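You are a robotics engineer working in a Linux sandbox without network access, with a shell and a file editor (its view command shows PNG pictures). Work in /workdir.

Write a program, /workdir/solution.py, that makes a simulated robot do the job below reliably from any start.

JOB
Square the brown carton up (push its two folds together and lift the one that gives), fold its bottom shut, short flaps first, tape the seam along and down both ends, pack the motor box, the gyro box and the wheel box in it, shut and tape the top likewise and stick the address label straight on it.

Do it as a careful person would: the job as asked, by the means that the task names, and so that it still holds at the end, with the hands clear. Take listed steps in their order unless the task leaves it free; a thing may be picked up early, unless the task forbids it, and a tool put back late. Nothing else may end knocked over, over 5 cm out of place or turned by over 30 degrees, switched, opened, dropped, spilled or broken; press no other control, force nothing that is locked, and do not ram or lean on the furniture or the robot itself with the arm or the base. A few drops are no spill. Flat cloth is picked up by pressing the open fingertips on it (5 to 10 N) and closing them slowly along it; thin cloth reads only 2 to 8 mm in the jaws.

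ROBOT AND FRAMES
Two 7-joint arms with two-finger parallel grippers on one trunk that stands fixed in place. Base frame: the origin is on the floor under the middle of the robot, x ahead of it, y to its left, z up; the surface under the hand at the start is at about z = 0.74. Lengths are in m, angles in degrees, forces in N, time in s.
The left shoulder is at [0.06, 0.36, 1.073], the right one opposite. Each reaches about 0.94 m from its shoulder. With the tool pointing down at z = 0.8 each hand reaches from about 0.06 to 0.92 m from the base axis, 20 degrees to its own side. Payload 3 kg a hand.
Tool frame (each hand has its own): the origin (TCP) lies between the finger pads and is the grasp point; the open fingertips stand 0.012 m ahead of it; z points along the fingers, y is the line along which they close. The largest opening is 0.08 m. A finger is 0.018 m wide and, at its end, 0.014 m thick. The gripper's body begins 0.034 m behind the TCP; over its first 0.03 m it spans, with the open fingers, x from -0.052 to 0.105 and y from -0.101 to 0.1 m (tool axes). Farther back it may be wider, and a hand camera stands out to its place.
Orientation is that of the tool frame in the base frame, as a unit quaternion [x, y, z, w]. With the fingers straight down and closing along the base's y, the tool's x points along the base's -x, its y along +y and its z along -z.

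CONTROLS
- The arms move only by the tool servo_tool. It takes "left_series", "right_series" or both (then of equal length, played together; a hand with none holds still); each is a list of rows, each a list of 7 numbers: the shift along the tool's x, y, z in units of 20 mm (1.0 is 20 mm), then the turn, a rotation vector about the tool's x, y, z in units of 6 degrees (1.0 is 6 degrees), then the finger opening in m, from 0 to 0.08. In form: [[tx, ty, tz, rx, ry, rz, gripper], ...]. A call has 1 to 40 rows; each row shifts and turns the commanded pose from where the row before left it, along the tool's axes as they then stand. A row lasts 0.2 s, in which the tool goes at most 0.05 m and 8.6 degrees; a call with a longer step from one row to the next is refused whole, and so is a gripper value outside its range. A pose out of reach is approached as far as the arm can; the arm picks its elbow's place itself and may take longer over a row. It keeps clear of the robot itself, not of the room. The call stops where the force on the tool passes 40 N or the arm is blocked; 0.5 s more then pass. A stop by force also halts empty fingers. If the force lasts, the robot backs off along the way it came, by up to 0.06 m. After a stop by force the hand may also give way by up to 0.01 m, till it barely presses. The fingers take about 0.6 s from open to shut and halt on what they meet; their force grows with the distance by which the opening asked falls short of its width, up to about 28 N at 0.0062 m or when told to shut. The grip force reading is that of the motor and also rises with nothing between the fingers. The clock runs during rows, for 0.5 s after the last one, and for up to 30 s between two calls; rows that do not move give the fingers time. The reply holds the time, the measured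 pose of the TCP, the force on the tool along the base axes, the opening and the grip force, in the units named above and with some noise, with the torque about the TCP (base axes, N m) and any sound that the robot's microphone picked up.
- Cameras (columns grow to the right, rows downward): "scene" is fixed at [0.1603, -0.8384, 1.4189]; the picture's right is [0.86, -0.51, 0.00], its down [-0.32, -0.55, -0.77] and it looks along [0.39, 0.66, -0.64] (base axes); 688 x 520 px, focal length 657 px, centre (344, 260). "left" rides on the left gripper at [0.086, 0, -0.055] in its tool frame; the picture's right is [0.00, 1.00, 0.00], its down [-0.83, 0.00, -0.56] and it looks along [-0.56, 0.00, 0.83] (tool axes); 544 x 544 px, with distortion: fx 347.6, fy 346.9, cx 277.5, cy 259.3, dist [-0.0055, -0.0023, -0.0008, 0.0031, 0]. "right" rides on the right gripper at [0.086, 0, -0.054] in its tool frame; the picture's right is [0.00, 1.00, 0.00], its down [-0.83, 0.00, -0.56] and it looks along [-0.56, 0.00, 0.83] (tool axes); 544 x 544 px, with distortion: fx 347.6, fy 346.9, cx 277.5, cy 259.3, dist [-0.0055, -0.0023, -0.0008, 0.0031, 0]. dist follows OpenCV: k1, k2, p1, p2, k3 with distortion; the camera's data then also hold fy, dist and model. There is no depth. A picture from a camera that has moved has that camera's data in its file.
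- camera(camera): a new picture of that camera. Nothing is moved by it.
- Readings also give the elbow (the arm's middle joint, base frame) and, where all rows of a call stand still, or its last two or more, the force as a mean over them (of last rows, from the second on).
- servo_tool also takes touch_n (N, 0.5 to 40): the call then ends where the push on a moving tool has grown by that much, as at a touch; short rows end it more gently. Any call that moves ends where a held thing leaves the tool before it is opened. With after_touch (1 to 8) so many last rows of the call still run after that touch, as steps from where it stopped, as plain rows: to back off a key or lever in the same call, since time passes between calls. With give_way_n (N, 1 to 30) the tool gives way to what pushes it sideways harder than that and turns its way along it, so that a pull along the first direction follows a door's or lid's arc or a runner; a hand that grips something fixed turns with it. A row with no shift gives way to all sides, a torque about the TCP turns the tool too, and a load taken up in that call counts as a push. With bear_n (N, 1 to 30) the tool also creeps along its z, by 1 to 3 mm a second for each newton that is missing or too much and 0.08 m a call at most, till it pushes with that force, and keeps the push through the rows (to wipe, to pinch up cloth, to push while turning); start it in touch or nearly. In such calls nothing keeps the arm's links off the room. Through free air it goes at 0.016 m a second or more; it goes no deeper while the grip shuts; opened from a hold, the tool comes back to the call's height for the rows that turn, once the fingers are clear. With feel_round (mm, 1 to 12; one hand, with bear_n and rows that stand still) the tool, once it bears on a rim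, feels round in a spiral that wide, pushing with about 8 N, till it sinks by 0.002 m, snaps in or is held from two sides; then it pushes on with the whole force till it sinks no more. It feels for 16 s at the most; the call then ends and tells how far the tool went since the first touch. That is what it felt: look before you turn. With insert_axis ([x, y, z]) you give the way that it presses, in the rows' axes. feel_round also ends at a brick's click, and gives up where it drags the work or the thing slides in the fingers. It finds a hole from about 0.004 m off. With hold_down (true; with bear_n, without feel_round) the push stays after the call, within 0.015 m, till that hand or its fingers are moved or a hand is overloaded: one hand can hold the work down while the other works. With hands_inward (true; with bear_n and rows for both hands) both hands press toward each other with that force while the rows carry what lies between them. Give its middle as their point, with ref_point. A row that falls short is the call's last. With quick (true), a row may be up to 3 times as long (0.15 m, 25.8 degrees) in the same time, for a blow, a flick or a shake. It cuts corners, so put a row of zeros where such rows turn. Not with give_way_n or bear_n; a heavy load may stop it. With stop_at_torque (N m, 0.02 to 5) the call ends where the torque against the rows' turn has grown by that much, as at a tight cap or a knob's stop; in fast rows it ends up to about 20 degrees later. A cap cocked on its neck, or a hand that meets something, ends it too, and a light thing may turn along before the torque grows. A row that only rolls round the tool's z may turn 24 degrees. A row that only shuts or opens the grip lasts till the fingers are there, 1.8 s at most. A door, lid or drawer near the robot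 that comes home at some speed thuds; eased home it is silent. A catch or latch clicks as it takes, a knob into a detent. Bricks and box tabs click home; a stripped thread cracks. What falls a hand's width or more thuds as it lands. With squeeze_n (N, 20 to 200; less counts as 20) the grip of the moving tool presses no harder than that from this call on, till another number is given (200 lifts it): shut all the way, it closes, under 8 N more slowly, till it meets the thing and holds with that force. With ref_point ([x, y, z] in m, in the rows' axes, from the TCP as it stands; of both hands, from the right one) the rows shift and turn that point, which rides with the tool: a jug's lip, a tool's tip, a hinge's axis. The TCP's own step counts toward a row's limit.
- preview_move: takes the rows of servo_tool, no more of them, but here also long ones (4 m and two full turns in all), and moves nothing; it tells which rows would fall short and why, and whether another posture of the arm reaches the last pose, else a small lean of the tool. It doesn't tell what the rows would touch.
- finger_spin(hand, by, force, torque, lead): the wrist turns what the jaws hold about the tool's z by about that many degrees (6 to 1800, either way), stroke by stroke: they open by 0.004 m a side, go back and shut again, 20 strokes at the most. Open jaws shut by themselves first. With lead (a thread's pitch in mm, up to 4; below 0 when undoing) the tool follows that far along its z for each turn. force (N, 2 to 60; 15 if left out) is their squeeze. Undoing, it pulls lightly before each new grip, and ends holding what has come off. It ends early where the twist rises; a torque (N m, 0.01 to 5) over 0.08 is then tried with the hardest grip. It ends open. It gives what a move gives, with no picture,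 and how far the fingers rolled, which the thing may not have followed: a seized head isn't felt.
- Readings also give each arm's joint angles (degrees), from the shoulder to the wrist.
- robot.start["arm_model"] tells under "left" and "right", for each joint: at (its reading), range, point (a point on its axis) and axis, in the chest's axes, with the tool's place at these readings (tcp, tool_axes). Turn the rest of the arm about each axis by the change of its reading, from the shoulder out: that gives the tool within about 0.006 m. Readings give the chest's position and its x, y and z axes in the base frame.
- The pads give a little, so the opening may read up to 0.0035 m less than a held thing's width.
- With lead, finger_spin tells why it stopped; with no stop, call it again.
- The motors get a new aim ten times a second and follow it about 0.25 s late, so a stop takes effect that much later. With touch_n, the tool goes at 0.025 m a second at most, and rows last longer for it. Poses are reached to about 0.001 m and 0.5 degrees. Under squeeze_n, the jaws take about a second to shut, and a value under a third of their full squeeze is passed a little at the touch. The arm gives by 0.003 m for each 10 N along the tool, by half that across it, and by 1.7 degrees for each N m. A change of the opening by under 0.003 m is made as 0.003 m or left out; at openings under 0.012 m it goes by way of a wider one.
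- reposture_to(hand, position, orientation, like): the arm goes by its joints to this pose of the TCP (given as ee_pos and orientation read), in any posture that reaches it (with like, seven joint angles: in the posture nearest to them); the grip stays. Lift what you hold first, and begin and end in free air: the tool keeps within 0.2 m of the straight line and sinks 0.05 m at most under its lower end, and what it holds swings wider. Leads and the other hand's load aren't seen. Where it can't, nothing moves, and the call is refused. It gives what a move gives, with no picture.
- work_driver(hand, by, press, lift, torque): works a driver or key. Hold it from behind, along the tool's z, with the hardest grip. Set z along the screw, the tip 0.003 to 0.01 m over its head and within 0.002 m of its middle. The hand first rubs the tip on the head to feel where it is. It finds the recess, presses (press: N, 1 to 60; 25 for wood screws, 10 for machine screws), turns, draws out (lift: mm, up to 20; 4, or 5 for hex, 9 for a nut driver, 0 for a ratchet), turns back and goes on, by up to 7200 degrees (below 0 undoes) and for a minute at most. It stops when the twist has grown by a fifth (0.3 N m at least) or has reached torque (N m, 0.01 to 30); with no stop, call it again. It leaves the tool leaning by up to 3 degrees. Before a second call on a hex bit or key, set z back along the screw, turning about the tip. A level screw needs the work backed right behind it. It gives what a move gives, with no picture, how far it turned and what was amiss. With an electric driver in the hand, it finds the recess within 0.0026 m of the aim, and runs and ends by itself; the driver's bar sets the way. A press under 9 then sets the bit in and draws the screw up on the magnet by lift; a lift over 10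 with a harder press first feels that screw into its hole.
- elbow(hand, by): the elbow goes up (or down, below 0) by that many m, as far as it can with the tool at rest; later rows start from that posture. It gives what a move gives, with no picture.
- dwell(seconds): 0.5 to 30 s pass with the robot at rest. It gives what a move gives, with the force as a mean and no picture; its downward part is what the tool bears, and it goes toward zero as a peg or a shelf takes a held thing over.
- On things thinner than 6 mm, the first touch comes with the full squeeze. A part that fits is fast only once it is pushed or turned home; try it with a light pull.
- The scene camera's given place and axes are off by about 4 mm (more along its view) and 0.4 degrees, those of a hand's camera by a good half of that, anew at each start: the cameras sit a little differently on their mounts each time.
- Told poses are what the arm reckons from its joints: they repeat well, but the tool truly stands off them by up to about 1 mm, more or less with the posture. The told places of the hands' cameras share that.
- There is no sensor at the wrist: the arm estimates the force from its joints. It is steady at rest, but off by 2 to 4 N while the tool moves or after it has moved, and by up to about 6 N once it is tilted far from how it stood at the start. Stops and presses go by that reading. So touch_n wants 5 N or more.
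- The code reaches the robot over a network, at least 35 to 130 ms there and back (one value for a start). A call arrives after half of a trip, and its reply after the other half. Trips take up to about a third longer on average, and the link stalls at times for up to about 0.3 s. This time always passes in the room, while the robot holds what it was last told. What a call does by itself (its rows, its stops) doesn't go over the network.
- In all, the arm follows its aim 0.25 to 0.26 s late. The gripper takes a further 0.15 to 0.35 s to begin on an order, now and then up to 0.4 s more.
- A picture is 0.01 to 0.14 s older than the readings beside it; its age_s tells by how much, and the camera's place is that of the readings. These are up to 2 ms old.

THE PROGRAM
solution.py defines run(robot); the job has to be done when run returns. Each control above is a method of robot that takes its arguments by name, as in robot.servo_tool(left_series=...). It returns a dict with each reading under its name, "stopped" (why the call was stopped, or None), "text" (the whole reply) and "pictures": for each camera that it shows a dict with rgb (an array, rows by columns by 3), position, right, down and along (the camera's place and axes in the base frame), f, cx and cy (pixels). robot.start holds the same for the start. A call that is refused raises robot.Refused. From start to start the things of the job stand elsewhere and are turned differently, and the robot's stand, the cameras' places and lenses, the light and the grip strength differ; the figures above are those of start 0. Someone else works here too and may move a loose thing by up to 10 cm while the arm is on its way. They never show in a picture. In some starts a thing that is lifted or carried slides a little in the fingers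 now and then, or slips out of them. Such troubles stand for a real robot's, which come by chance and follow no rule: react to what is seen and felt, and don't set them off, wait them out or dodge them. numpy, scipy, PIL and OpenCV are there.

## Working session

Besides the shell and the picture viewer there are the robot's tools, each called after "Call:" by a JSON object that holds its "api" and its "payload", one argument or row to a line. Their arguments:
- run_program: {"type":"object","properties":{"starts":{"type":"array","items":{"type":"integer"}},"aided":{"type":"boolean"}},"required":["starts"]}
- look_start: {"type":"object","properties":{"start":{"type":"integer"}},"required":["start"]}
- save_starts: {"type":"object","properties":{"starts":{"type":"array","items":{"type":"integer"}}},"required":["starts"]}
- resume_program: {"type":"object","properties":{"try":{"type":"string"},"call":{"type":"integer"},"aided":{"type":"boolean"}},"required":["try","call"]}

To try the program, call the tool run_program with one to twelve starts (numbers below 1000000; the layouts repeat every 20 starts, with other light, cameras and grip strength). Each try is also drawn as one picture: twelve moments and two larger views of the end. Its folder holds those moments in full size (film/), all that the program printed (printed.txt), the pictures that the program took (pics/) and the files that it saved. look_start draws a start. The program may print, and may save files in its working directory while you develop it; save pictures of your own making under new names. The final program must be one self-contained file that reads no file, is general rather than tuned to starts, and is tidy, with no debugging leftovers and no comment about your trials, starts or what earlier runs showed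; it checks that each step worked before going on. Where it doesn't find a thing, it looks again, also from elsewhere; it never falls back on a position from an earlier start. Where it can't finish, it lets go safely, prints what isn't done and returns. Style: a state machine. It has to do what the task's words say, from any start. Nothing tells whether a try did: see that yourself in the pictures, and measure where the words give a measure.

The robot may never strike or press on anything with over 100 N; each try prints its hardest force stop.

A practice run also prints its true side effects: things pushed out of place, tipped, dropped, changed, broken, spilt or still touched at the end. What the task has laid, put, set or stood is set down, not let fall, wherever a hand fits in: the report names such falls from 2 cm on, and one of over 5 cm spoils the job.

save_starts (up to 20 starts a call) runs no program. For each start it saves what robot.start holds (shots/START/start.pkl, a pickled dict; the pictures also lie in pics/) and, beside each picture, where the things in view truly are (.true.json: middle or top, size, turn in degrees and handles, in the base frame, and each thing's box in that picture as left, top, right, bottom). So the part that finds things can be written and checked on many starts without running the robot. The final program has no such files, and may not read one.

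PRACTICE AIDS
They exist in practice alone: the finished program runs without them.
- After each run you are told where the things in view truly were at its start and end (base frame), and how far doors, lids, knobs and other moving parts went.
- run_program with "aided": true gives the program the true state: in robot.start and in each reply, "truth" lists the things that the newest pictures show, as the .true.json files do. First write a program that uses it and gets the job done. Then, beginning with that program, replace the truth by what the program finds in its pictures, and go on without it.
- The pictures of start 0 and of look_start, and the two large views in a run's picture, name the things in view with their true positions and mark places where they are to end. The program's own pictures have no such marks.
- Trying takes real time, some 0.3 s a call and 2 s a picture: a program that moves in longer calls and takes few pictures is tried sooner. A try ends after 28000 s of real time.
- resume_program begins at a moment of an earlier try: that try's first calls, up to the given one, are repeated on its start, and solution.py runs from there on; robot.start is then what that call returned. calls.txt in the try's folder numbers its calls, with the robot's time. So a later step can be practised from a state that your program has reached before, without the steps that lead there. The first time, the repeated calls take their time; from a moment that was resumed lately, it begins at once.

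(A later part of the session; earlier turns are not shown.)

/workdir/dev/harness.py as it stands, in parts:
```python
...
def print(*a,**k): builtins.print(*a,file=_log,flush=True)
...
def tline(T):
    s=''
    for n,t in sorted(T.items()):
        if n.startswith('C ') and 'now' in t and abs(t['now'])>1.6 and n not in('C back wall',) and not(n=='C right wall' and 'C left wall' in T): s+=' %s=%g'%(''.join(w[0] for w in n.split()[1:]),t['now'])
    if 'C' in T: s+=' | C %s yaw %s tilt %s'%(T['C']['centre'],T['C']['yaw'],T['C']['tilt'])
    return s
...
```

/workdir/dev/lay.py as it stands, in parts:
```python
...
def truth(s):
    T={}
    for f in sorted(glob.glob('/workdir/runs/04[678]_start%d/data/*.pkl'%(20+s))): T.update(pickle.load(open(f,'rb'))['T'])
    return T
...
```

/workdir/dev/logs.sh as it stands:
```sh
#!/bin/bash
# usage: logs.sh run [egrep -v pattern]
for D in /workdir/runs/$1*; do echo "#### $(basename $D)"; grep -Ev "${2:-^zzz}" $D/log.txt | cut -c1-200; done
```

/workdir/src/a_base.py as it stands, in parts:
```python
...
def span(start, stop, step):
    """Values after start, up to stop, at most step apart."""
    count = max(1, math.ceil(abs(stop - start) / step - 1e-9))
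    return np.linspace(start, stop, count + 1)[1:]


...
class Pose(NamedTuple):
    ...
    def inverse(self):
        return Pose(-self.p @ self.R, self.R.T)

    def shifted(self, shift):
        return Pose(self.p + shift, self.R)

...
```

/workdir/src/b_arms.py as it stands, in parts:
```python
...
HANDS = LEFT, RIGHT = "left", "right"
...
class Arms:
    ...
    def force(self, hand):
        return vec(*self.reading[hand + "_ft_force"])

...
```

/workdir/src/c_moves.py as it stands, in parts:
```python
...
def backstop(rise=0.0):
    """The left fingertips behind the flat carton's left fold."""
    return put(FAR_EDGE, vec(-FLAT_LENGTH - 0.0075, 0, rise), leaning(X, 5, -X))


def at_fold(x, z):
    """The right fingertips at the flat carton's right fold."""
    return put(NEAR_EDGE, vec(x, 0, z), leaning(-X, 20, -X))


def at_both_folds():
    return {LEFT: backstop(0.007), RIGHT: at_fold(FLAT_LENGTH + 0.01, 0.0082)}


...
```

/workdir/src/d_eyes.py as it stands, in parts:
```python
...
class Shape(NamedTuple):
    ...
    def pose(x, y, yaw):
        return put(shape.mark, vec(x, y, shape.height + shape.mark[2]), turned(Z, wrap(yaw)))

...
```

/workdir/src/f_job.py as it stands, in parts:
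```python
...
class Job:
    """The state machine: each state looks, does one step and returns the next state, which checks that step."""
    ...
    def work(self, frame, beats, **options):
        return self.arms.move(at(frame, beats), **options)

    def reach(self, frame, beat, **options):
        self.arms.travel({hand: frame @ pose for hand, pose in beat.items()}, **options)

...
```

Call:
{"api": "run_program", "payload": {
  "starts": [20,23,26,29],
  "aided": true
}}

```text
start 20: the program ran to its end; ended at 168 s after 78 calls; force stops 0; side effects: none; picture: runs/051_start20/film.png
truly, at the start (base frame, m): brown carton middle [0.479, -0.247, 0.742], turned -110.0 degrees; motor box middle [0.318, -0.075, 0.758], turned 129.0 degrees; brown carton inside top [0.443, -0.234, 0.811], turned -110.0 degrees; gyro box middle [0.344, 0.023, 0.753], turned 149.0 degrees; wheel box middle [0.497, -0.043, 0.755], turned 80.0 degrees; address label middle [0.575, -0.051, 0.815], turned -88.0 degrees; label feeder middle [0.613, -0.049, 0.777], turned -88.0 degrees; brown carton back wall middle [0.433, -0.374, 0.75], turned to 178.0 degrees (shut 90.0, open 0.0); brown carton back top flap middle [0.507, -0.401, 0.75], turned to 0.0 degrees (shut 90.0, open 0.0); brown carton right wall middle [0.423, -0.4, 0.744], turned to 2.0 degrees (shut 90.0, open 0.0); brown carton right top flap middle [0.494, -0.426, 0.744], turned to -0.0 degrees (shut 90.0, open 0.0); red tape gun middle [0.544, -0.534, 0.769], turned -4.0 degrees; brown carton back bottom flap middle [0.358, -0.347, 0.75], turned to 0.0 degrees (shut 90.0, open 0.0); brown carton right bottom flap middle [0.352, -0.374, 0.744], turned to -0.0 degrees (shut 90.0, open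 0.0); brown carton left bottom flap middle [0.418, -0.195, 0.748], turned to 0.0 degrees (shut 90.0, open 0.0); brown carton left wall middle [0.488, -0.221, 0.748], turned to 2.0 degrees (shut 90.0, open 0.0)
truly, at the end (base frame, m): brown carton middle [0.513, -0.28, 0.853], turned -98.0 degrees; motor box middle [0.318, -0.074, 0.758], turned 129.0 degrees; brown carton inside top [0.582, -0.29, 0.892], turned -98.0 degrees; gyro box middle [0.344, 0.023, 0.753], turned 149.0 degrees; wheel box middle [0.479, 0.025, 0.755], turned 93.0 degrees; address label middle [0.575, -0.051, 0.815], turned -88.0 degrees; brown carton left bottom flap middle [0.596, -0.194, 0.928], turned to 0.0 degrees (shut 90.0, open 0.0); brown carton right bottom flap middle [0.568, -0.386, 0.928], turned to 0.0 degrees (shut 90.0, open 0.0); brown carton front bottom flap middle [0.513, -0.28, 0.932], turned to 0.1 degrees (shut 90.0, open 0.0); brown carton back bottom flap middle [0.651, -0.3, 0.932], turned to 0.0 degrees (shut 90.0, open 0.0); brown carton left wall middle [0.596, -0.194, 0.853], turned to 89.9 degrees (shut 90.0, open 0.0); brown carton right wall middle [0.568, -0.386, 0.853], turned to 89.9 degrees (shut 90.0, open 0.0); brown carton back wall middle [0.651, -0.3, 0.853], turned to 90.1 degrees (shut 90.0, open 0.0); brown carton left top flap middle [0.596, -0.194, 0.778], turned to 0.0 degrees (shut 90.0, open 0.0); brown carton right top flap middle [0.568, -0.386, 0.778], turned to 0.0 degrees (shut 90.0, open 0.0); brown carton front top flap middle [0.514, -0.28, 0.774], turned to 0.4 degrees (shut 90.0, open 0.0)
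truly, parts that move: brown carton back wall turns from 90 (shut) to 0 (open) degrees: 178 at the start, 48.5 to 178 on the way, 90.1 at the end; brown carton back top flap turns from 90 (shut) to 0 (open) degrees: 0 at the start, 0 to 0 on the way, 0 at the end; brown carton right wall turns from 90 (shut) to 0 (open) degrees: 2 at the start, 2 to 131.5 on the way, 89.9 at the end; brown carton right top flap turns from 90 (shut) to 0 (open) degrees: -0 at the start, -0 to -0 on the way, 0 at the end; brown carton back bottom flap turns from 90 (shut) to 0 (open) degrees: 0 at the start, 0 to 0 on the way, 0 at the end; brown carton right bottom flap turns from 90 (shut) to 0 (open) degrees: -0 at the start, -0 to -0 on the way, 0 at the end; brown carton left bottom flap turns from 90 (shut) to 0 (open) degrees: 0 at the start, 0 to 0 on the way, 0 at the end; brown carton left wall turns from 90 (shut) to 0 (open) degrees: 2 at the start, 2 to 131.5 on the way, 89.9 at the end

start 23: the program ran to its end; ended at 85 s after 49 calls; force stops 1, the hardest at 40 N; side effects: parcel right is still touched; parcel back is still touched; parcel left is still touched; picture: runs/051_start23/film.png
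truly, at the start (base frame, m): brown carton middle [0.412, -0.197, 0.742], turned -111.0 degrees; motor box middle [0.349, -0.014, 0.758], turned 5.0 degrees; brown carton inside top [0.376, -0.184, 0.811], turned -111.0 degrees; gyro box middle [0.351, 0.104, 0.753], turned -38.0 degrees; wheel box middle [0.46, 0.069, 0.755], turned 69.0 degrees; address label middle [0.558, -0.007, 0.815], turned -116.0 degrees; label feeder middle [0.592, -0.023, 0.777], turned -116.0 degrees; red tape gun middle [0.437, -0.499, 0.769], turned -7.0 degrees; brown carton back top flap middle [0.438, -0.351, 0.75], turned to 0.0 degrees (shut 90.0, open 0.0); brown carton back wall middle [0.364, -0.323, 0.75], turned to 178.0 degrees (shut 90.0, open 0.0); new propeller middle [0.449, -0.66, 0.765], turned 0.0 degrees; brown carton left wall middle [0.422, -0.171, 0.748], turned to 2.0 degrees (shut 90.0, open 0.0); brown carton front top flap middle [0.486, -0.225, 0.742], turned to 0.0 degrees (shut 90.0, open 0.0); brown carton left bottom flap middle [0.352, -0.145, 0.748], turned to 0.0 degrees (shut 90.0, open 0.0); brown carton left top flap middle [0.492, -0.198, 0.748], turned to 0.0 degrees (shut 90.0, open 0.0); brown carton back bottom flap middle [0.29, -0.295, 0.75], turned to 0.0 degrees (shut 90.0, open 0.0)
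truly, at the end (base frame, m): brown carton middle [0.424, -0.186, 0.742], turned -43.0 degrees; motor box middle [0.349, -0.014, 0.758], turned 5.0 degrees; brown carton left wall middle [0.38, -0.145, 0.801], turned to 56.9 degrees (shut 90.0, open 0.0); brown carton left bottom flap middle [0.329, -0.199, 0.801], turned to 0.0 degrees (shut 90.0, open 0.0); brown carton left top flap middle [0.432, -0.09, 0.801], turned to 0.0 degrees (shut 90.0, open 0.0); brown carton back wall middle [0.477, -0.236, 0.86], turned to 123.2 degrees (shut 90.0, open 0.0); brown carton back top flap middle [0.531, -0.179, 0.86], turned to 0.0 degrees (shut 90.0, open 0.0); brown carton front bottom flap middle [0.37, -0.244, 0.742], turned to 0.1 degrees (shut 90.0, open 0.0); brown carton back bottom flap middle [0.422, -0.294, 0.86], turned to 0.0 degrees (shut 90.0, open 0.0); brown carton front top flap middle [0.478, -0.129, 0.742], turned to 0.1 degrees (shut 90.0, open 0.0); red tape gun middle [0.437, -0.499, 0.769], turned -7.0 degrees; carton leaflet middle [0.802, -0.236, 0.873], turned -85.0 degrees; new propeller middle [0.449, -0.66, 0.765], turned 0.0 degrees
truly, parts that move: brown carton back top flap turns from 90 (shut) to 0 (open) degrees: 0 at the start, 0 to 0 on the way, 0 at the end; brown carton back wall turns from 90 (shut) to 0 (open) degrees: 178 at the start, 123.2 to 178 on the way, 123.2 at the end; brown carton left wall turns from 90 (shut) to 0 (open) degrees: 2 at the start, 2 to 56.9 on the way, 56.9 at the end; brown carton front top flap turns from 90 (shut) to 0 (open) degrees: 0 at the start, 0 to 0.1 on the way, 0.1 at the end; brown carton left bottom flap turns from 90 (shut) to 0 (open) degrees: 0 at the start, 0 to 0 on the way, 0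 at the end; brown carton left top flap turns from 90 (shut) to 0 (open) degrees: 0 at the start, 0 to 0 on the way, 0 at the end; brown carton back bottom flap turns from 90 (shut) to 0 (open) degrees: 0 at the start, 0 to 0 on the way, 0 at the end; brown carton front bottom flap turns from 90 (shut) to 0 (open) degrees: 0 at the start, 0 to 0.1 on the way, 0.1 at the end

start 26: the program ran to its end; ended at 186 s after 87 calls; force stops 0; side effects: none; picture: runs/051_start26/film.png
truly, at the start (base frame, m): brown carton middle [0.498, -0.112, 0.742], turned -95.0 degrees; motor box middle [0.377, 0.095, 0.758], turned -157.0 degrees; brown carton inside top [0.46, -0.108, 0.811], turned -95.0 degrees; gyro box middle [0.496, 0.084, 0.753], turned 31.0 degrees; wheel box middle [0.512, 0.195, 0.755], turned -133.0 degrees; address label middle [0.63, 0.109, 0.815], turned -59.0 degrees; brown carton back top flap middle [0.564, -0.253, 0.75], turned to 0.0 degrees (shut 90.0, open 0.0); brown carton back wall middle [0.486, -0.246, 0.75], turned to 178.0 degrees (shut 90.0, open 0.0); brown carton front top flap middle [0.577, -0.119, 0.742], turned to 0.0 degrees (shut 90.0, open 0.0); brown carton left top flap middle [0.576, -0.091, 0.748], turned to 0.0 degrees (shut 90.0, open 0.0); brown carton left wall middle [0.501, -0.084, 0.748], turned to 2.0 degrees (shut 90.0, open 0.0); brown carton back bottom flap middle [0.407, -0.238, 0.75], turned to 0.0 degrees (shut 90.0, open 0.0); brown carton front bottom flap middle [0.42, -0.104, 0.742], turned to 0.0 degrees (shut 90.0, open 0.0); brown carton left bottom flap middle [0.426, -0.077, 0.748], turned to 0.0 degrees (shut 90.0, open 0.0); label feeder middle [0.663, 0.128, 0.777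], turned -59.0 degrees; red tape gun middle [0.59, -0.449, 0.769], turned -9.0 degrees
truly, at the end (base frame, m): brown carton middle [0.51, -0.101, 0.853], turned -165.0 degrees; motor box middle [0.377, 0.193, 0.758], turned -157.0 degrees; brown carton inside top [0.528, -0.168, 0.892], turned -165.0 degrees; gyro box middle [0.496, 0.084, 0.753], turned 31.0 degrees; wheel box middle [0.513, 0.195, 0.755], turned -158.0 degrees; address label middle [0.63, 0.109, 0.815], turned -59.0 degrees; brown carton front bottom flap middle [0.51, -0.101, 0.932], turned to 0.1 degrees (shut 90.0, open 0.0); brown carton back bottom flap middle [0.537, -0.237, 0.932], turned to 0.1 degrees (shut 90.0, open 0.0); brown carton right bottom flap middle [0.43, -0.195, 0.928], turned to -0.0 degrees (shut 90.0, open 0.0); brown carton left bottom flap middle [0.617, -0.144, 0.928], turned to -0.0 degrees (shut 90.0, open 0.0); brown carton back wall middle [0.537, -0.237, 0.853], turned to 94.3 degrees (shut 90.0, open 0.0); brown carton right wall middle [0.43, -0.195, 0.853], turned to 85.7 degrees (shut 90.0, open 0.0); brown carton left wall middle [0.617, -0.144, 0.853], turned to 85.7 degrees (shut 90.0, open 0.0); brown carton front top flap middle [0.51, -0.101, 0.774], turned to 0.3 degrees (shut 90.0, open 0.0); brown carton back top flap middle [0.537, -0.237, 0.774], turned to 0.0 degrees (shut 90.0, open 0.0); brown carton right top flap middle [0.43, -0.195, 0.778], turned to -0.0 degrees (shut 90.0, open 0.0)
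truly, parts that move: brown carton back top flap turns from 90 (shut) to 0 (open) degrees: 0 at the start, 0 to 0 on the way, 0 at the end; brown carton back wall turns from 90 (shut) to 0 (open) degrees: 178 at the start, 48.4 to 178 on the way, 94.3 at the end; brown carton front top flap turns from 90 (shut) to 0 (open) degrees: 0 at the start, 0 to 0.3 on the way, 0.3 at the end; brown carton left top flap turns from 90 (shut) to 0 (open) degrees: 0 at the start, 0 to 0 on the way, -0 at the end; brown carton left wall turns from 90 (shut) to 0 (open) degrees: 2 at the start, 2 to 131.6 on the way, 85.7 at the end; brown carton back bottom flap turns from 90 (shut) to 0 (open) degrees: 0 at the start, -1.6 to 0.1 on the way, 0.1 at the end; brown carton front bottom flap turns from 90 (shut) to 0 (open) degrees: 0 at the start, 0 to 0.1 on the way, 0.1 at the end; brown carton left bottom flap turns from 90 (shut) to 0 (open) degrees: 0 at the start, 0 to 0 on the way, -0 at the end

start 29: the program ran to its end; ended at 132 s after 63 calls; force stops 0; side effects: none; picture: runs/051_start29/film.png
truly, at the start (base frame, m): brown carton middle [0.391, -0.061, 0.742], turned -82.0 degrees; motor box middle [0.33, 0.179, 0.758], turned -30.0 degrees; brown carton inside top [0.353, -0.067, 0.811], turned -82.0 degrees; gyro box middle [0.378, 0.26, 0.753], turned 171.0 degrees; wheel box middle [0.455, 0.127, 0.755], turned 27.0 degrees; address label middle [0.579, 0.188, 0.815], turned -115.0 degrees; brown carton back top flap middle [0.487, -0.185, 0.75], turned to 0.0 degrees (shut 90.0, open 0.0); carton leaflet middle [0.809, -0.067, 0.873], turned -90.0 degrees; brown carton front top flap middle [0.469, -0.051, 0.742], turned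 to 0.0 degrees (shut 90.0, open 0.0); brown carton left top flap middle [0.462, -0.024, 0.748], turned to 0.0 degrees (shut 90.0, open 0.0); red tape gun middle [0.54, -0.335, 0.769], turned 1.0 degrees; brown carton back wall middle [0.409, -0.195, 0.75], turned to 178.0 degrees (shut 90.0, open 0.0); label feeder middle [0.613, 0.172, 0.777], turned -115.0 degrees; brown carton left wall middle [0.387, -0.034, 0.748], turned to 2.0 degrees (shut 90.0, open 0.0); brown carton back bottom flap middle [0.33, -0.206, 0.75], turned to 0.0 degrees (shut 90.0, open 0.0); brown carton front bottom flap middle [0.312, -0.072, 0.742], turned to 0.0 degrees (shut 90.0, open 0.0)
truly, at the end (base frame, m): brown carton middle [0.469, -0.086, 0.742], turned -92.0 degrees; motor box middle [0.33, 0.179, 0.758], turned -30.0 degrees; gyro box middle [0.378, 0.26, 0.753], turned 171.0 degrees; wheel box middle [0.444, 0.172, 0.755], turned -13.0 degrees; address label middle [0.579, 0.188, 0.815], turned -115.0 degrees; brown carton back bottom flap middle [0.389, -0.113, 0.877], turned to 0.0 degrees (shut 90.0, open 0.0); brown carton back top flap middle [0.547, -0.118, 0.877], turned to 0.0 degrees (shut 90.0, open 0.0); brown carton back wall middle [0.468, -0.116, 0.877], turned to 102.7 degrees (shut 90.0, open 0.0); brown carton left top flap middle [0.547, -0.006, 0.81], turned to 0.0 degrees (shut 90.0, open 0.0); brown carton right bottom flap middle [0.391, -0.195, 0.809], turned to 0.0 degrees (shut 90.0, open 0.0); brown carton right wall middle [0.466, -0.198, 0.809], turned to 77.3 degrees (shut 90.0, open 0.0); brown carton left wall middle [0.472, -0.004, 0.81], turned to 77.3 degrees (shut 90.0, open 0.0); brown carton right top flap middle [0.541, -0.2, 0.809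], turned to 0.0 degrees (shut 90.0, open 0.0); brown carton left bottom flap middle [0.396, -0.002, 0.81], turned to 0.0 degrees (shut 90.0, open 0.0); brown carton front top flap middle [0.548, -0.088, 0.742], turned to 0.1 degrees (shut 90.0, open 0.0); brown carton front bottom flap middle [0.39, -0.084, 0.742], turned to 0.1 degrees (shut 90.0, open 0.0)
truly, parts that move: brown carton back top flap turns from 90 (shut) to 0 (open) degrees: 0 at the start, 0 to 0 on the way, 0 at the end; brown carton front top flap turns from 90 (shut) to 0 (open) degrees: 0 at the start, 0 to 0.1 on the way, 0.1 at the end; brown carton left top flap turns from 90 (shut) to 0 (open) degrees: 0 at the start, 0 to 0 on the way, 0 at the end; brown carton back wall turns from 90 (shut) to 0 (open) degrees: 178 at the start, 48.6 to 178 on the way, 102.7 at the end; brown carton left wall turns from 90 (shut) to 0 (open) degrees: 2 at the start, 2 to 131.4 on the way, 77.3 at the end; brown carton back bottom flap turns from 90 (shut) to 0 (open) degrees: 0 at the start, 0 to 0 on the way, 0 at the end; brown carton front bottom flap turns from 90 (shut) to 0 (open) degrees: 0 at the start, 0 to 0.1 on the way, 0.1 at the end; brown carton left bottom flap turns from 90 (shut) to 0 (open) degrees: 0 at the start, 0 to 0 on the way, 0 at the end
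```

```bash
cd /workdir; dev/logs.sh 051 reposture
```

```text
#### 051_start20
== survey call 1 t=1
   7 carton at 0.455 -0.312 70 err   0.6  -0.3   0.5 q0.97
   7 tape gun at 0.493 -0.549 -3 err   2.2  -1.1   0.9 q0.89
   7 label feeder at 0.612 -0.049 2 err  -0.9   0.4  -0.3 q0.73
   7 motor box at 0.317 -0.074 130 err   1.1  -0.1   0.5 q0.51
   7 gyro box at 0.343 0.024 149 err   1.6  -0.6  -0.2 q0.75
   7 wheel box at 0.496 -0.042 81 err   0.6   0.7   0.6 q0.60
== make_room call 9 t=10
   11 wheel box at 0.497 -0.042 80 err   0.6   0.1  -0.5 q0.95
   17 wheel box at 0.479 0.026 93 err   1.1   0.1   0.2 q0.89
== make_room call 18 t=31
== place_flat call 20 t=36
   22 carton at 0.455 -0.312 70 err   0.1  -0.2  -0.3 q0.97
== place_flat call 28 t=48
   30 carton at 0.441 -0.273 101 err   0.7   0.5   0.4 q0.97
== square_up call 31 t=53
== place_tube call 44 t=95
   47 tube at 0.437 -0.234 -78 err  -0.4   2.7   0.6 shear 2.6 (2.9) q0.96
   -> [-10.1, -25.3, 1.5, 143.2, 0.7, 62.4, -9.1] 106.5 time_s: 106.5
left_ee_pos: [0.4411, 0.2396, 1.0804]
left_orientation: [0.001, 1.0, 0.001, 0.002]
left_ft_force: [-2.3, -1.2, 0.6]
left_ft_torque: [0.1
   59 tube at 0.479 -0.228 -92 err  -0.0   2.5  -0.3 shear 3.0 (3.0) q0.96
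== stand_up call 60 t=128
   -> [16.9, -26.6, 0.6, 144.3, 0.2, 62.4, 17.4] 160.1 time_s: 160.1
left_ee_pos: [0.4399, 0.2402, 1.0799]
left_orientation: [-0.001, 1.0, 0.001, -0.001]
left_ft_force: [-0.7, -0.4, -0.1]
left_ft_torque: [
   -> [-9.0, -25.6, 0.4, 143.5, 0.1, 61.9, -8.6] 161.4 time_s: 161.4
left_ee_pos: [0.4399, 0.2403, 1.0801]
left_orientation: [-0.001, 1.0, 0.001, 0.0]
left_ft_force: [-0.1, -0.4, 1.2]
left_ft_torque: [0.01
== turn_to_bench call 74 t=162
   NOTE 75 ['left hand out of reach, approached as far as the arm can: row 18 (row 18: the arm is stretched; short by 0.014 m and 4.0 degrees)']
FAIL ^^^^^^^^^^^^^^^^^
  File "solution.py", line 1133, in seek
    return finder(self.look(viewpoints(attempt)))
                  ~~~~~~~~~^^^^^^^^^^^^^^^^^^^^^
  File "solution.py", line 1126, in look
    self.arms.travel(viewpoints, opening=0.08)
    ~~~~~~~~~~~~~~~~^^^^^^^^^^^^^^^^^^^^^^^^^^
  File "solution.py", line 270, in travel
    self.move(ways, opening=opening, step=0.048, turn=8.4)
    ~~~~~~~~~^^^^^^^^^^^^^^^^^^^^^^^^^^^^^^^^^^^^^^^^^^^^^
  File "solution.py", line 240, in move
    return self.play(paths, **options)
           ~~~~~~~~~^^^^^^^^^^^^^^^^^^
  File "solution.py", line 224, in play
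    raise Trouble("a pose was out of reach")
<run_path>.Trouble: a pose was out of reach

  78 t=168  l[0.640 -0.148 1.070] F[-3 -0 0] g80.1 j4=26| r[0.489 -0.373 1.068] F[1 0 -0] g80.1 j4=149|  lw=89.9 | C [0.513, -0.28, 0.853] yaw -98.0 tilt 90
      l [ 34  60  13  26   2  96 -79] elbow [0.31 0.17 1.16]
      r [  5 -26 -10 149  10  47 -52] elbow [-0.   -0.38  1.39]
end 78 167.6
#### 051_start23
== survey call 1 t=1
   7 carton at 0.387 -0.261 69 err  -0.1  -0.8   0.1 q0.95
   7 tape gun at 0.385 -0.507 -7 err   2.1   2.6   0.4 q0.92
   7 label feeder at 0.589 -0.023 -26 err  -2.9  -0.7   0.4 q0.75
   7 motor box at 0.346 -0.012 9 err  -3.0   2.1   4.2 q0.60
   7 gyro box at 0.347 0.105 141 err  -4.2  -1.5  -1.3 q0.89
   7 wheel box at 0.456 0.070 70 err  -1.0   4.3   0.7 q0.69
== make_room call 9 t=10
   11 wheel box at 0.458 0.069 69 err  -0.9   1.7   0.4 q0.99
   17 wheel box at 0.458 0.070 92 err  -0.0   3.1  -0.4 q0.90
== make_room call 18 t=28
== place_flat call 20 t=33
   22 carton at 0.387 -0.260 69 err  -1.4  -0.4  -0.2 q0.97
== place_flat call 28 t=48
   30 carton at 0.459 -0.229 123 err  -0.9  -1.0  -0.7 q0.98
== place_flat call 36 t=61
   38 carton at 0.481 -0.240 137 err  -1.2   0.7  -0.3 q0.98
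== square_up call 39 t=67
   STOP 46 stopped in row 7 (left hand): the force on the tool passed its limit at 40 N (the readings are from after the stop); the commanded pose is now the measured one
FAIL  "solution.py", line 1655, in run
    try: state=state()
               ~~~~~^^
  File "solution.py", line 1234, in square_up
    self.work(flat, beats[24:])
    ~~~~~~~~~^^^^^^^^^^^^^^^^^^
  File "solution.py", line 1158, in work
    return self.arms.move(at(frame, beats), **options)
           ~~~~~~~~~~~~~~^^^^^^^^^^^^^^^^^^^^^^^^^^^^^
  File "solution.py", line 240, in move
    return self.play(paths, **options)
           ~~~~~~~~~^^^^^^^^^^^^^^^^^^
  File "solution.py", line 221, in play
    raise Trouble("a move was stopped: " + stopped.split(";")[0].split(" (the")[0])
<run_path>.Trouble: a move was stopped: stopped in row 7 (left hand): the force on the tool passed its limit at 40 N

  49 t=84  l[0.345 -0.113 0.758] F[-1 2 3] g39.9 j4=127| r[0.555 -0.310 0.867] F[0 0 0] g39.9 j4=128|  lw=56.9 | C [0.424, -0.186, 0.742] yaw -43.0 tilt 0
      l [ 56  33   2 127  -9  14  23] elbow [0.19 0.16 1.29]
      r [-52  29  54 128 -12  50  54] elbow [ 0.23 -0.47  1.33]
end 49 84.1
#### 051_start26
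== survey call 1 t=1
   7 carton at 0.491 -0.181 85 err   0.7  -0.6   0.0 q0.97
   7 tape gun at 0.537 -0.458 -8 err   1.3   0.4   0.6 q0.87
   7 label feeder at 0.663 0.127 31 err  -0.9  -1.5   0.3 q0.78
   7 motor box at 0.375 0.093 26 err   3.1   1.1   2.6 q0.70
   7 gyro box at 0.495 0.082 32 err  -2.1  -0.9   1.3 q0.84
   7 wheel box at 0.511 0.193 47 err   2.4   0.4  -0.2 q0.57
== make_room call 9 t=11
   11 motor box at 0.377 0.095 23 err   0.1  -0.1  -0.2 q0.87
   17 motor box at 0.376 0.191 23 err   1.2   1.4  -0.5 q0.76
== make_room call 18 t=30
   20 wheel box at 0.512 0.196 47 err  -0.3  -0.7  -0.3 q0.97
   26 wheel box at 0.512 0.192 22 err   1.8   2.3   0.3 q0.96
== make_room call 27 t=48
   -> [16.8, -26.7, 0.7, 144.5, 0.2, 62.0, 17.1] 52.6 time_s: 52.6
left_ee_pos: [0.4398, 0.2395, 1.0798]
left_orientation: [0.003, 1.0, 0.0, 0.002]
left_ft_force: [0.7, -0.8, 2.8]
left_ft_torque: [0.18, 0
== place_flat call 30 t=54
   32 carton at 0.491 -0.180 85 err  -0.6  -0.8  -0.4 q0.97
== place_flat call 38 t=65
   40 carton at 0.481 -0.163 88 err  -0.6  -1.3  -0.1 q0.97
== square_up call 41 t=70
== place_tube call 54 t=113
   57 tube at 0.486 -0.121 -92 err  -1.1   1.2  -0.1 shear 2.5 (2.8) q0.96
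== stand_up call 58 t=120
   -> [17.0, -26.8, 0.5, 144.4, 0.4, 62.2, 17.0] 152.8 time_s: 152.8
left_ee_pos: [0.4396, 0.24, 1.0803]
left_orientation: [0.002, 1.0, -0.002, 0.001]
left_ft_force: [-1.4, -0.6, 2.7]
left_ft_torque: [0.18
   -> [-9.5, -25.5, 1.0, 143.3, 0.3, 62.3, -8.7] 154.8 time_s: 154.8
left_ee_pos: [0.4397, 0.2401, 1.0801]
left_orientation: [0.002, 1.0, -0.002, 0.001]
left_ft_force: [-1.5, 0.0, 1.5]
left_ft_torque: [0.0
== turn_to_bench call 72 t=156
   75 carton at 0.585 -0.199 88 err   1.1  -2.1   0.4 flaps 0 1 -0 -1 (-0 -0 0 0) sh 90.4 q0.81
== turn_to_bench call 83 t=180
   86 carton at 0.524 -0.168 16 err   1.0   0.6   0.6 flaps 0 1 -0 -1 (-0 -0 0 0) sh 85.7 q0.96
== fold_short_flaps call 87 t=186
end 87 185.8
#### 051_start29
== survey call 1 t=1
   7 carton at 0.399 -0.129 98 err  -0.8  -1.7   0.1 q0.98
   7 tape gun at 0.489 -0.355 1 err   0.8  -1.3   0.2 q0.94
   7 label feeder at 0.609 0.173 -26 err  -4.4  -1.3  -0.8 q0.81
   7 motor box at 0.326 0.179 148 err  -4.0  -1.9  -1.8 q0.52
   7 gyro box at 0.372 0.263 3 err   5.9  -1.7  11.9 q0.51
   7 wheel box at 0.451 0.128 27 err  -3.5   2.4   0.2 q0.90
== make_room call 9 t=11
   11 wheel box at 0.455 0.127 27 err  -0.2   0.4   0.0 q0.92
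   17 wheel box at 0.442 0.172 167 err  -2.3  -0.9   0.3 q0.96
== make_room call 18 t=29
   -> [16.5, -26.5, 0.9, 144.2, 0.6, 62.5, 16.9] 33.6 time_s: 33.6
left_ee_pos: [0.44, 0.2402, 1.0799]
left_orientation: [0.001, 1.0, 0.0, -0.002]
left_ft_force: [-0.9, 1.1, -0.1]
left_ft_torque: [-0.26, 
== place_flat call 21 t=35
   23 carton at 0.399 -0.131 98 err   1.4  -1.7  -0.4 q0.97
== place_flat call 29 t=48
   31 carton at 0.430 -0.105 74 err   1.3  -0.1   0.2 q0.97
== square_up call 32 t=52
== place_tube call 45 t=96
   48 tube at 0.443 -0.067 -105 err  -1.8   1.8   0.5 shear 2.8 (2.9) q0.96
   -> [-9.9, -25.4, 1.2, 143.2, 0.8, 62.3, -9.4] 109.6 time_s: 109.6
left_ee_pos: [0.4388, 0.2386, 1.0799]
left_orientation: [0.0, 1.0, 0.002, 0.002]
left_ft_force: [-0.2, 1.7, 0.8]
left_ft_torque: [-0.12,
   60 tube at 0.471 -0.100 -92 err  -1.6   2.2  -0.1 shear 12.2 (12.7) q0.94
FAIL Traceback (most recent call last):
  File "solution.py", line 1655, in run
    try: state=state()
               ~~~~~^^
  File "solution.py", line 1264, in place_tube
    self.see_tube()
    ~~~~~~~~~~~~~^^
  File "solution.py", line 1247, in see_tube
    expect(abs(shear) < 12, "the carton is not square")
    ~~~~~~^^^^^^^^^^^^^^^^^^^^^^^^^^^^^^^^^^^^^^^^^^^^^
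  File "solution.py", line 1101, in expect
    raise Trouble(trouble)
<run_path>.Trouble: the carton is not square

  63 t=131  l[0.552 -0.019 1.026] F[-1 1 -1] g80.0 j4=104| r[0.389 -0.202 1.027] F[0 -0 -0] g80.0 j4=164|  lw=77.3 | C [0.469, -0.086, 0.742] yaw -92.0 tilt 0
      l [  43   16  -10  104   20   64 -108] elbow [0.19 0.26 1.35]
      r [ 15 -38  10 164  20  40 -38] elbow [-0.07 -0.38  1.37]
end 63 131.4
```

View /workdir/runs/051_start23/film.png

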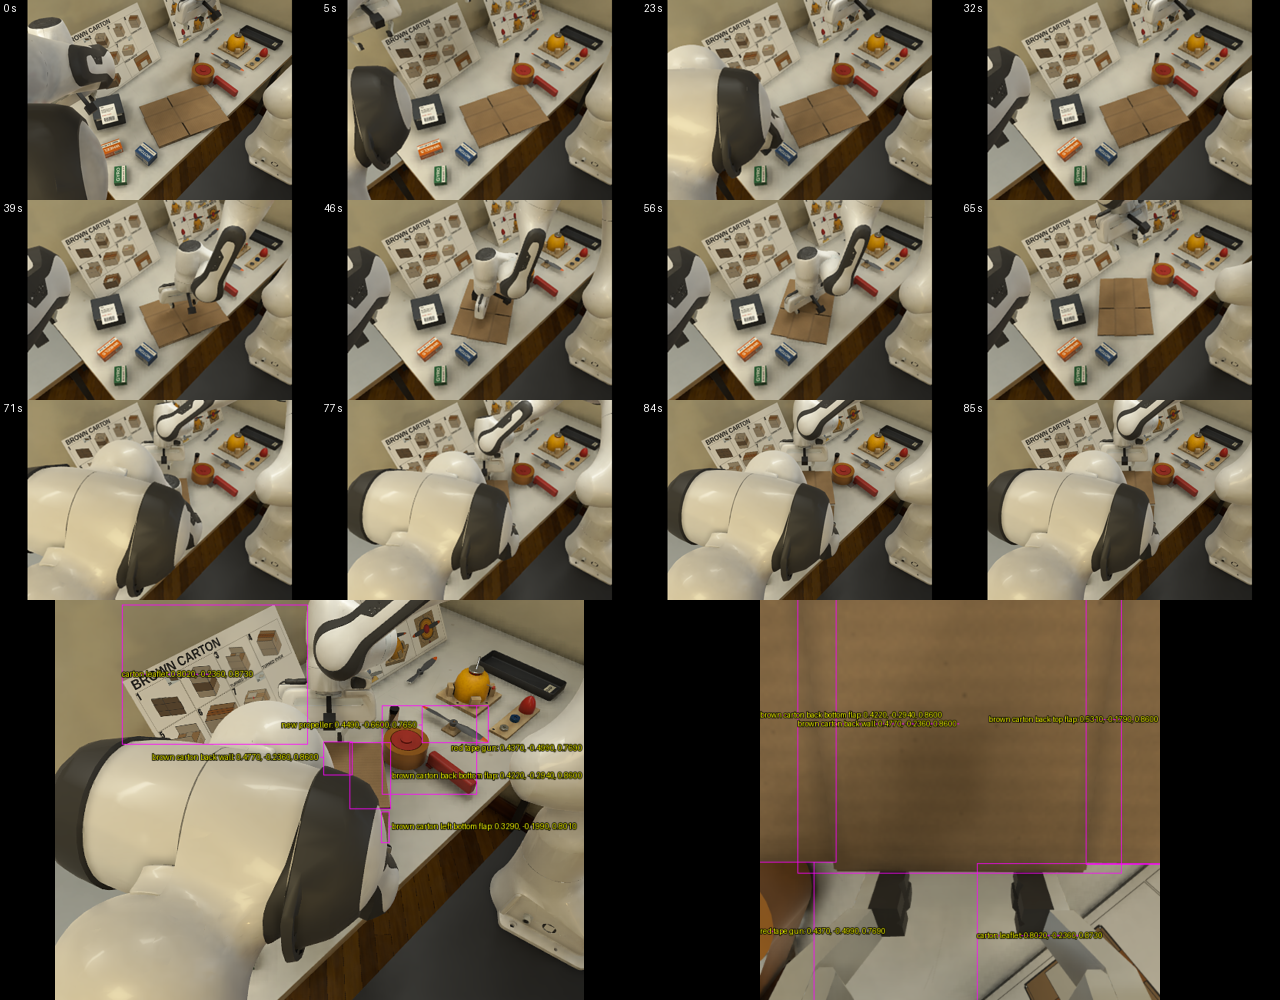

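```bash
cd /workdir; sed -n 40,63p runs/051_start29/calls.txt | cut -c1-250; ls runs/051_start29/film; cat dev/kin.py; cat dev/mont.py
```

```text
40 76.7 s servo_tool
41 80.5 s servo_tool
42 91.1 s dwell
43 93.3 s servo_tool
44 95.1 s servo_tool
45 96.2 s dwell
46 102.1 s servo_tool
47 102.2 s camera
48 102.3 s camera
49 107.8 s servo_tool
50 109.6 s reposture_to
51 114.4 s servo_tool
52 115.7 s servo_tool
53 117.3 s servo_tool
54 121.9 s servo_tool
55 123.1 s servo_tool
56 124.5 s servo_tool
57 126.2 s servo_tool
58 131.4 s servo_tool
59 131.6 s camera
60 131.7 s camera
61 132.1 s camera
62 132.2 s camera
63 132.2 s camera
00_0s.png
01_18s.png
02_32s.png
03_43s.png
04_58s.png
05_68s.png
06_74s.png
07_91s.png
08_102s.png
09_114s.png
10_131s.png
11_132s.png
import pickle,numpy as np,math
from scipy.spatial.transform import Rotation as Rot
np.set_printoptions(suppress=True,precision=3,linewidth=200)
_M=pickle.load(open('/workdir/shots/0/start.pkl','rb'))['arm_model']
CH=np.array([0,0,1.073])
def V(*a): return np.array(a,float)
def unit(v): v=np.asarray(v,float); return v/np.linalg.norm(v)
def rod(a,t):
    K=np.array([[0,-a[2],a[1]],[a[2],0,-a[0]],[-a[1],a[0],0]]); return np.eye(3)+math.sin(t)*K+(1-math.cos(t))*K@K
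def rot(a,d): return rod(unit(a),math.radians(d))
def frame(z, x=None, y=None):
    z=unit(z)
    if x is not None:
        x=np.asarray(x,float); x=unit(x-z*(x@z)); y=np.cross(z,x)
    else:
        y=np.asarray(y,float); y=unit(y-z*(y@z)); x=np.cross(y,z)
    return np.column_stack([x,y,z])
X,Y,Z=np.eye(3); DOWN=frame(-Z,x=-X)
class Arm:
    def __init__(s,h):
        m=_M[h]; s.at=np.array(m['at']); s.lim=np.array(m['range']); s.P=np.array(m['point'])+CH; s.A=np.array([unit(a) for a in m['axis']])
        s.tcp=np.array(m['tcp'])+CH; s.R=Rot.from_matrix(np.array(m['tool_axes']).T).as_matrix(); s.h=h
        s.home=V(10,0,0,130,0,55,10)
    def fk(s,q):
        R=np.eye(3); t=np.zeros(3); P=[];A=[]
        for i in range(7):
            P.append(R@s.P[i]+t); A.append(R@s.A[i])
            r=rod(s.A[i],math.radians(q[i]-s.at[i])); t=R@(s.P[i]-r@s.P[i])+t; R=R@r
        return R@s.tcp+t,R@s.R,np.array(P),np.array(A)
    def ik(s,p,R,q,n=60,bias=0.0):
        q=np.array(q,float)
        for it in range(n):
            pp,RR,P,A=s.fk(q); e=np.r_[p-pp,0.2*Rot.from_matrix(R@RR.T).as_rotvec()]
            if np.linalg.norm(e)<2e-4 and (bias==0 or it>25): return q,True
            J=np.vstack([np.cross(A,pp-P).T,0.2*A.T]); Ji=J.T@np.linalg.inv(J@J.T+1e-4*np.eye(6))
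            dq=np.degrees(Ji@e)
            if bias:
                mid=s.lim.mean(1); half=(s.lim[:,1]-s.lim[:,0])/2; u=(q-mid)/half
                dq+=(np.eye(7)-Ji@J)@(-bias*(u**5*60+ (q-s.home)/half*np.array([1,.3,2,.3,.3,.3,0])*3)) *(it<22)
            dq*=min(1,15/max(1e-9,abs(dq).max())); q=np.clip(q+dq,s.lim[:,0]+1,s.lim[:,1]-1)
        return q,np.linalg.norm(e)<1e-3
    def margin(s,q): return np.minimum(q-s.lim[:,0],s.lim[:,1]-q).min()
    def path(s,poses,q=None,bias=1.0,show=True):
        q=s.home if q is None else q; out=[]; p0,R0=s.fk(q)[:2]
        for p,R in poses:
            w=Rot.from_matrix(R0.T@R).as_rotvec(); n=int(max(np.linalg.norm(p-p0)/0.04,np.degrees(np.linalg.norm(w))/10))+1; good=True
            for k in range(1,n+1):
                q,ok=s.ik(p0+(p-p0)*k/n,R0@Rot.from_rotvec(w*k/n).as_matrix(),q,bias=bias); good&=ok
            p0,R0=p,R; out.append((q,ok))
            if show:
                P=s.fk(q)[2]; print(s.h[0],'ok ' if good else ('end' if ok else 'BAD'),np.round(q).astype(int),'m%3d'%s.margin(q),'elb',P[3].round(2),'wr',P[4].round(2))
        return out
    def capsules(s,q):
        p,R,P,A=s.fk(q)
        return [(P[0],P[2],0.065),(P[2],P[3],0.065),(P[3],P[4],0.065),(P[4],P[6]-R[:,2]*0.107,0.06),(P[6]-R[:,2]*0.14,P[6]-R[:,2]*0.03,0.05)]
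L=Arm('left'); Rr=Arm('right')
import sys,cv2,numpy as np
def mont(files,out,cols=3,scale=1.0):
    ims=[cv2.imread(f) for f in files]
    ims=[cv2.resize(i,None,fx=scale,fy=scale,interpolation=cv2.INTER_CUBIC if scale>1 else cv2.INTER_AREA) for i in ims]
    h=max(i.shape[0] for i in ims); w=max(i.shape[1] for i in ims)
    cols=min(cols,len(ims))
    rows=(len(ims)+cols-1)//cols
    g=np.zeros((rows*h,cols*w,3),np.uint8)
    for k,(i,f) in enumerate(zip(ims,files)):
        cv2.putText(i,f.split('/')[-1][:-4],(4,16),0,0.5,(0,255,255),1)
        g[k//cols*h:k//cols*h+i.shape[0],k%cols*w:k%cols*w+i.shape[1]]=i
    cv2.imwrite(out,g)
if __name__=='__main__':
    mont(sys.argv[4:],sys.argv[1],int(sys.argv[2]),float(sys.argv[3]))
```

```bash
cd /workdir; cat > dev/extra.py <<'E'
def square_up(self):
    arms, flat = self.arms, self.flat
    def say(tag):
        self.robot.keep=False; T={t['name'].replace('brown carton','C').strip():t for t in self.robot.camera(camera='left').get('truth',[]) if 'centre' in t}; self.robot.keep=True
        c=flat.inverse()(T['C']['centre']) if 'C' in T else None
        print(tag,*['F'+str(np.round(arms.force(h)@flat.R))+' d'+str(np.round(1e3*(arms.pose(h).p-arms.aim[h].p)@flat.R,1)) for h in HANDS],T.get('C left wall',{}).get('now'),c is not None and np.round(1e3*c),T.get('C',{}).get('tilt'))
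    self.reach(flat.shifted(0.05 * Z), at_both_folds(), opening=0.04)
    self.work(flat, [at_both_folds()], step=0.02)
    self.work(flat, [{LEFT: backstop(-0.007)}], step=0.002, touch_n=6)
    floor = (flat.inverse() @ arms.aim[LEFT]).p[2] - backstop().p[2] + 0.0003; print('floor',floor)
    self.work(flat, [{LEFT: backstop(floor), RIGHT: at_fold(0.138, 0.0082)}], step=0.004); say(0)
    last=2
    for a in (20,40,48,54,58,62,66,72,80,90,98):
        self.work(flat,[{LEFT: backstop(floor + rise), RIGHT: at_fold(x, z)} for x, z, rise in map(opening_arc, span(last, a, 2))]); last=a; say(a)
    return None
Job.square_up=square_up
E
cat > dev/build.sh <<'E'
#!/bin/bash
cd /workdir; echo "$@" > dev/stop
cat src/a_base.py src/b_arms.py src/c_moves.py src/d_eyes.py src/e_room.py src/f_job.py dev/harness.py dev/ctruth.py dev/truth.py dev/extra.py > solution.py; python3 -m py_compile solution.py
E
sed -i "/print('   reposture'/d; /print('   ->'/d" src/b_arms.py; dev/build.sh
```

```text
(no output)
```

Call:
{"api": "resume_program", "payload": {
  "try": "051_start23",
  "call": 39,
  "aided": true
}}

```text
start 23: the program ran to its end; ended at 95 s after 27 calls; force stops 0; side effects: parcel right is still touched; parcel back is still touched; parcel left is still touched; picture: runs/052_start23/film.png
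truly, at the start (base frame, m): brown carton middle [0.412, -0.197, 0.742], turned -111.0 degrees; motor box middle [0.349, -0.014, 0.758], turned 5.0 degrees; brown carton inside top [0.376, -0.184, 0.811], turned -111.0 degrees; gyro box middle [0.351, 0.104, 0.753], turned -38.0 degrees; wheel box middle [0.46, 0.069, 0.755], turned 69.0 degrees; address label middle [0.558, -0.007, 0.815], turned -116.0 degrees; label feeder middle [0.592, -0.023, 0.777], turned -116.0 degrees; red tape gun middle [0.437, -0.499, 0.769], turned -7.0 degrees; brown carton back top flap middle [0.438, -0.351, 0.75], turned to 0.0 degrees (shut 90.0, open 0.0); brown carton back wall middle [0.364, -0.323, 0.75], turned to 178.0 degrees (shut 90.0, open 0.0); new propeller middle [0.449, -0.66, 0.765], turned 0.0 degrees; brown carton left wall middle [0.422, -0.171, 0.748], turned to 2.0 degrees (shut 90.0, open 0.0); brown carton front top flap middle [0.486, -0.225, 0.742], turned to 0.0 degrees (shut 90.0, open 0.0); brown carton left bottom flap middle [0.352, -0.145, 0.748], turned to 0.0 degrees (shut 90.0, open 0.0); brown carton left top flap middle [0.492, -0.198, 0.748], turned to 0.0 degrees (shut 90.0, open 0.0); brown carton back bottom flap middle [0.29, -0.295, 0.75], turned to 0.0 degrees (shut 90.0, open 0.0)
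truly, at the end (base frame, m): brown carton middle [0.452, -0.213, 0.742], turned -43.0 degrees; motor box middle [0.349, -0.014, 0.758], turned 5.0 degrees; brown carton left wall middle [0.378, -0.143, 0.811], turned to 94.4 degrees (shut 90.0, open 0.0); brown carton right wall middle [0.519, -0.275, 0.811], turned to 94.4 degrees (shut 90.0, open 0.0); brown carton left top flap middle [0.429, -0.088, 0.811], turned to 0.0 degrees (shut 90.0, open 0.0); brown carton left bottom flap middle [0.326, -0.198, 0.811], turned to 0.0 degrees (shut 90.0, open 0.0); brown carton right top flap middle [0.57, -0.22, 0.811], turned to -0.0 degrees (shut 90.0, open 0.0); brown carton back wall middle [0.444, -0.205, 0.88], turned to 85.6 degrees (shut 90.0, open 0.0); brown carton right bottom flap middle [0.468, -0.33, 0.811], turned to 0.0 degrees (shut 90.0, open 0.0); brown carton back top flap middle [0.498, -0.148, 0.88], turned to 0.0 degrees (shut 90.0, open 0.0); brown carton back bottom flap middle [0.39, -0.263, 0.88], turned to 0.0 degrees (shut 90.0, open 0.0); brown carton front top flap middle [0.506, -0.155, 0.742], turned to 0.1 degrees (shut 90.0, open 0.0); brown carton front bottom flap middle [0.398, -0.27, 0.742], turned to 0.1 degrees (shut 90.0, open 0.0); red tape gun middle [0.437, -0.499, 0.769], turned -7.0 degrees; carton leaflet middle [0.802, -0.236, 0.873], turned -85.0 degrees; new propeller middle [0.449, -0.66, 0.765], turned 0.0 degrees
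truly, parts that move: brown carton back top flap turns from 90 (shut) to 0 (open) degrees: 0 at the start, 0 to 0 on the way, 0 at the end; brown carton back wall turns from 90 (shut) to 0 (open) degrees: 178 at the start, 85.6 to 178 on the way, 85.6 at the end; brown carton left wall turns from 90 (shut) to 0 (open) degrees: 2 at the start, 2 to 94.4 on the way, 94.4 at the end; brown carton front top flap turns from 90 (shut) to 0 (open) degrees: 0 at the start, 0 to 0.1 on the way, 0.1 at the end; brown carton left bottom flap turns from 90 (shut) to 0 (open) degrees: 0 at the start, 0 to 0 on the way, 0 at the end; brown carton left top flap turns from 90 (shut) to 0 (open) degrees: 0 at the start, 0 to 0 on the way, 0 at the end; brown carton back bottom flap turns from 90 (shut) to 0 (open) degrees: 0 at the start, 0 to 0 on the way, 0 at the end; brown carton front bottom flap turns from 90 (shut) to 0 (open) degrees: 0 at the start, 0 to 0.1 on the way, 0.1 at the end
```

Call:
{"api": "resume_program", "payload": {
  "try": "051_start26",
  "call": 41,
  "aided": true
}}

```text
start 26: the program ran to its end; ended at 98 s after 27 calls; force stops 0; side effects: parcel right is still touched; parcel back is still touched; parcel left is still touched; picture: runs/053_start26/film.png
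truly, at the start (base frame, m): brown carton middle [0.498, -0.112, 0.742], turned -95.0 degrees; motor box middle [0.377, 0.095, 0.758], turned -157.0 degrees; brown carton inside top [0.46, -0.108, 0.811], turned -95.0 degrees; gyro box middle [0.496, 0.084, 0.753], turned 31.0 degrees; wheel box middle [0.512, 0.195, 0.755], turned -133.0 degrees; address label middle [0.63, 0.109, 0.815], turned -59.0 degrees; brown carton back top flap middle [0.564, -0.253, 0.75], turned to 0.0 degrees (shut 90.0, open 0.0); brown carton back wall middle [0.486, -0.246, 0.75], turned to 178.0 degrees (shut 90.0, open 0.0); brown carton front top flap middle [0.577, -0.119, 0.742], turned to 0.0 degrees (shut 90.0, open 0.0); brown carton left top flap middle [0.576, -0.091, 0.748], turned to 0.0 degrees (shut 90.0, open 0.0); brown carton left wall middle [0.501, -0.084, 0.748], turned to 2.0 degrees (shut 90.0, open 0.0); brown carton back bottom flap middle [0.407, -0.238, 0.75], turned to 0.0 degrees (shut 90.0, open 0.0); brown carton front bottom flap middle [0.42, -0.104, 0.742], turned to 0.0 degrees (shut 90.0, open 0.0); brown carton left bottom flap middle [0.426, -0.077, 0.748], turned to 0.0 degrees (shut 90.0, open 0.0); label feeder middle [0.663, 0.128, 0.777], turned -59.0 degrees; red tape gun middle [0.59, -0.449, 0.769], turned -9.0 degrees
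truly, at the end (base frame, m): brown carton middle [0.485, -0.126, 0.742], turned -92.0 degrees; motor box middle [0.377, 0.193, 0.758], turned -157.0 degrees; gyro box middle [0.496, 0.084, 0.753], turned 31.0 degrees; wheel box middle [0.513, 0.195, 0.755], turned -158.0 degrees; address label middle [0.63, 0.109, 0.815], turned -59.0 degrees; brown carton left wall middle [0.489, -0.022, 0.811], turned to 96.4 degrees (shut 90.0, open 0.0); brown carton right wall middle [0.482, -0.215, 0.811], turned to 96.4 degrees (shut 90.0, open 0.0); brown carton left bottom flap middle [0.414, -0.019, 0.811], turned to 0.0 degrees (shut 90.0, open 0.0); brown carton left top flap middle [0.565, -0.025, 0.81], turned to 0.0 degrees (shut 90.0, open 0.0); brown carton right bottom flap middle [0.407, -0.212, 0.811], turned to -0.0 degrees (shut 90.0, open 0.0); brown carton right top flap middle [0.557, -0.218, 0.811], turned to -0.0 degrees (shut 90.0, open 0.0); brown carton back wall middle [0.486, -0.111, 0.88], turned to 83.6 degrees (shut 90.0, open 0.0); brown carton back bottom flap middle [0.407, -0.108, 0.88], turned to 0.0 degrees (shut 90.0, open 0.0); brown carton back top flap middle [0.565, -0.114, 0.88], turned to 0.0 degrees (shut 90.0, open 0.0); brown carton front bottom flap middle [0.406, -0.123, 0.742], turned to 0.1 degrees (shut 90.0, open 0.0); brown carton front top flap middle [0.564, -0.129, 0.742], turned to 0.1 degrees (shut 90.0, open 0.0)
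truly, parts that move: brown carton back top flap turns from 90 (shut) to 0 (open) degrees: 0 at the start, 0 to 0 on the way, 0 at the end; brown carton back wall turns from 90 (shut) to 0 (open) degrees: 178 at the start, 83.6 to 178 on the way, 83.6 at the end; brown carton front top flap turns from 90 (shut) to 0 (open) degrees: 0 at the start, 0 to 0.1 on the way, 0.1 at the end; brown carton left top flap turns from 90 (shut) to 0 (open) degrees: 0 at the start, 0 to 0 on the way, 0 at the end; brown carton left wall turns from 90 (shut) to 0 (open) degrees: 2 at the start, 2 to 96.4 on the way, 96.4 at the end; brown carton back bottom flap turns from 90 (shut) to 0 (open) degrees: 0 at the start, 0 to 0 on the way, 0 at the end; brown carton front bottom flap turns from 90 (shut) to 0 (open) degrees: 0 at the start, 0 to 0.1 on the way, 0.1 at the end; brown carton left bottom flap turns from 90 (shut) to 0 (open) degrees: 0 at the start, 0 to 0 on the way, 0 at the end
```

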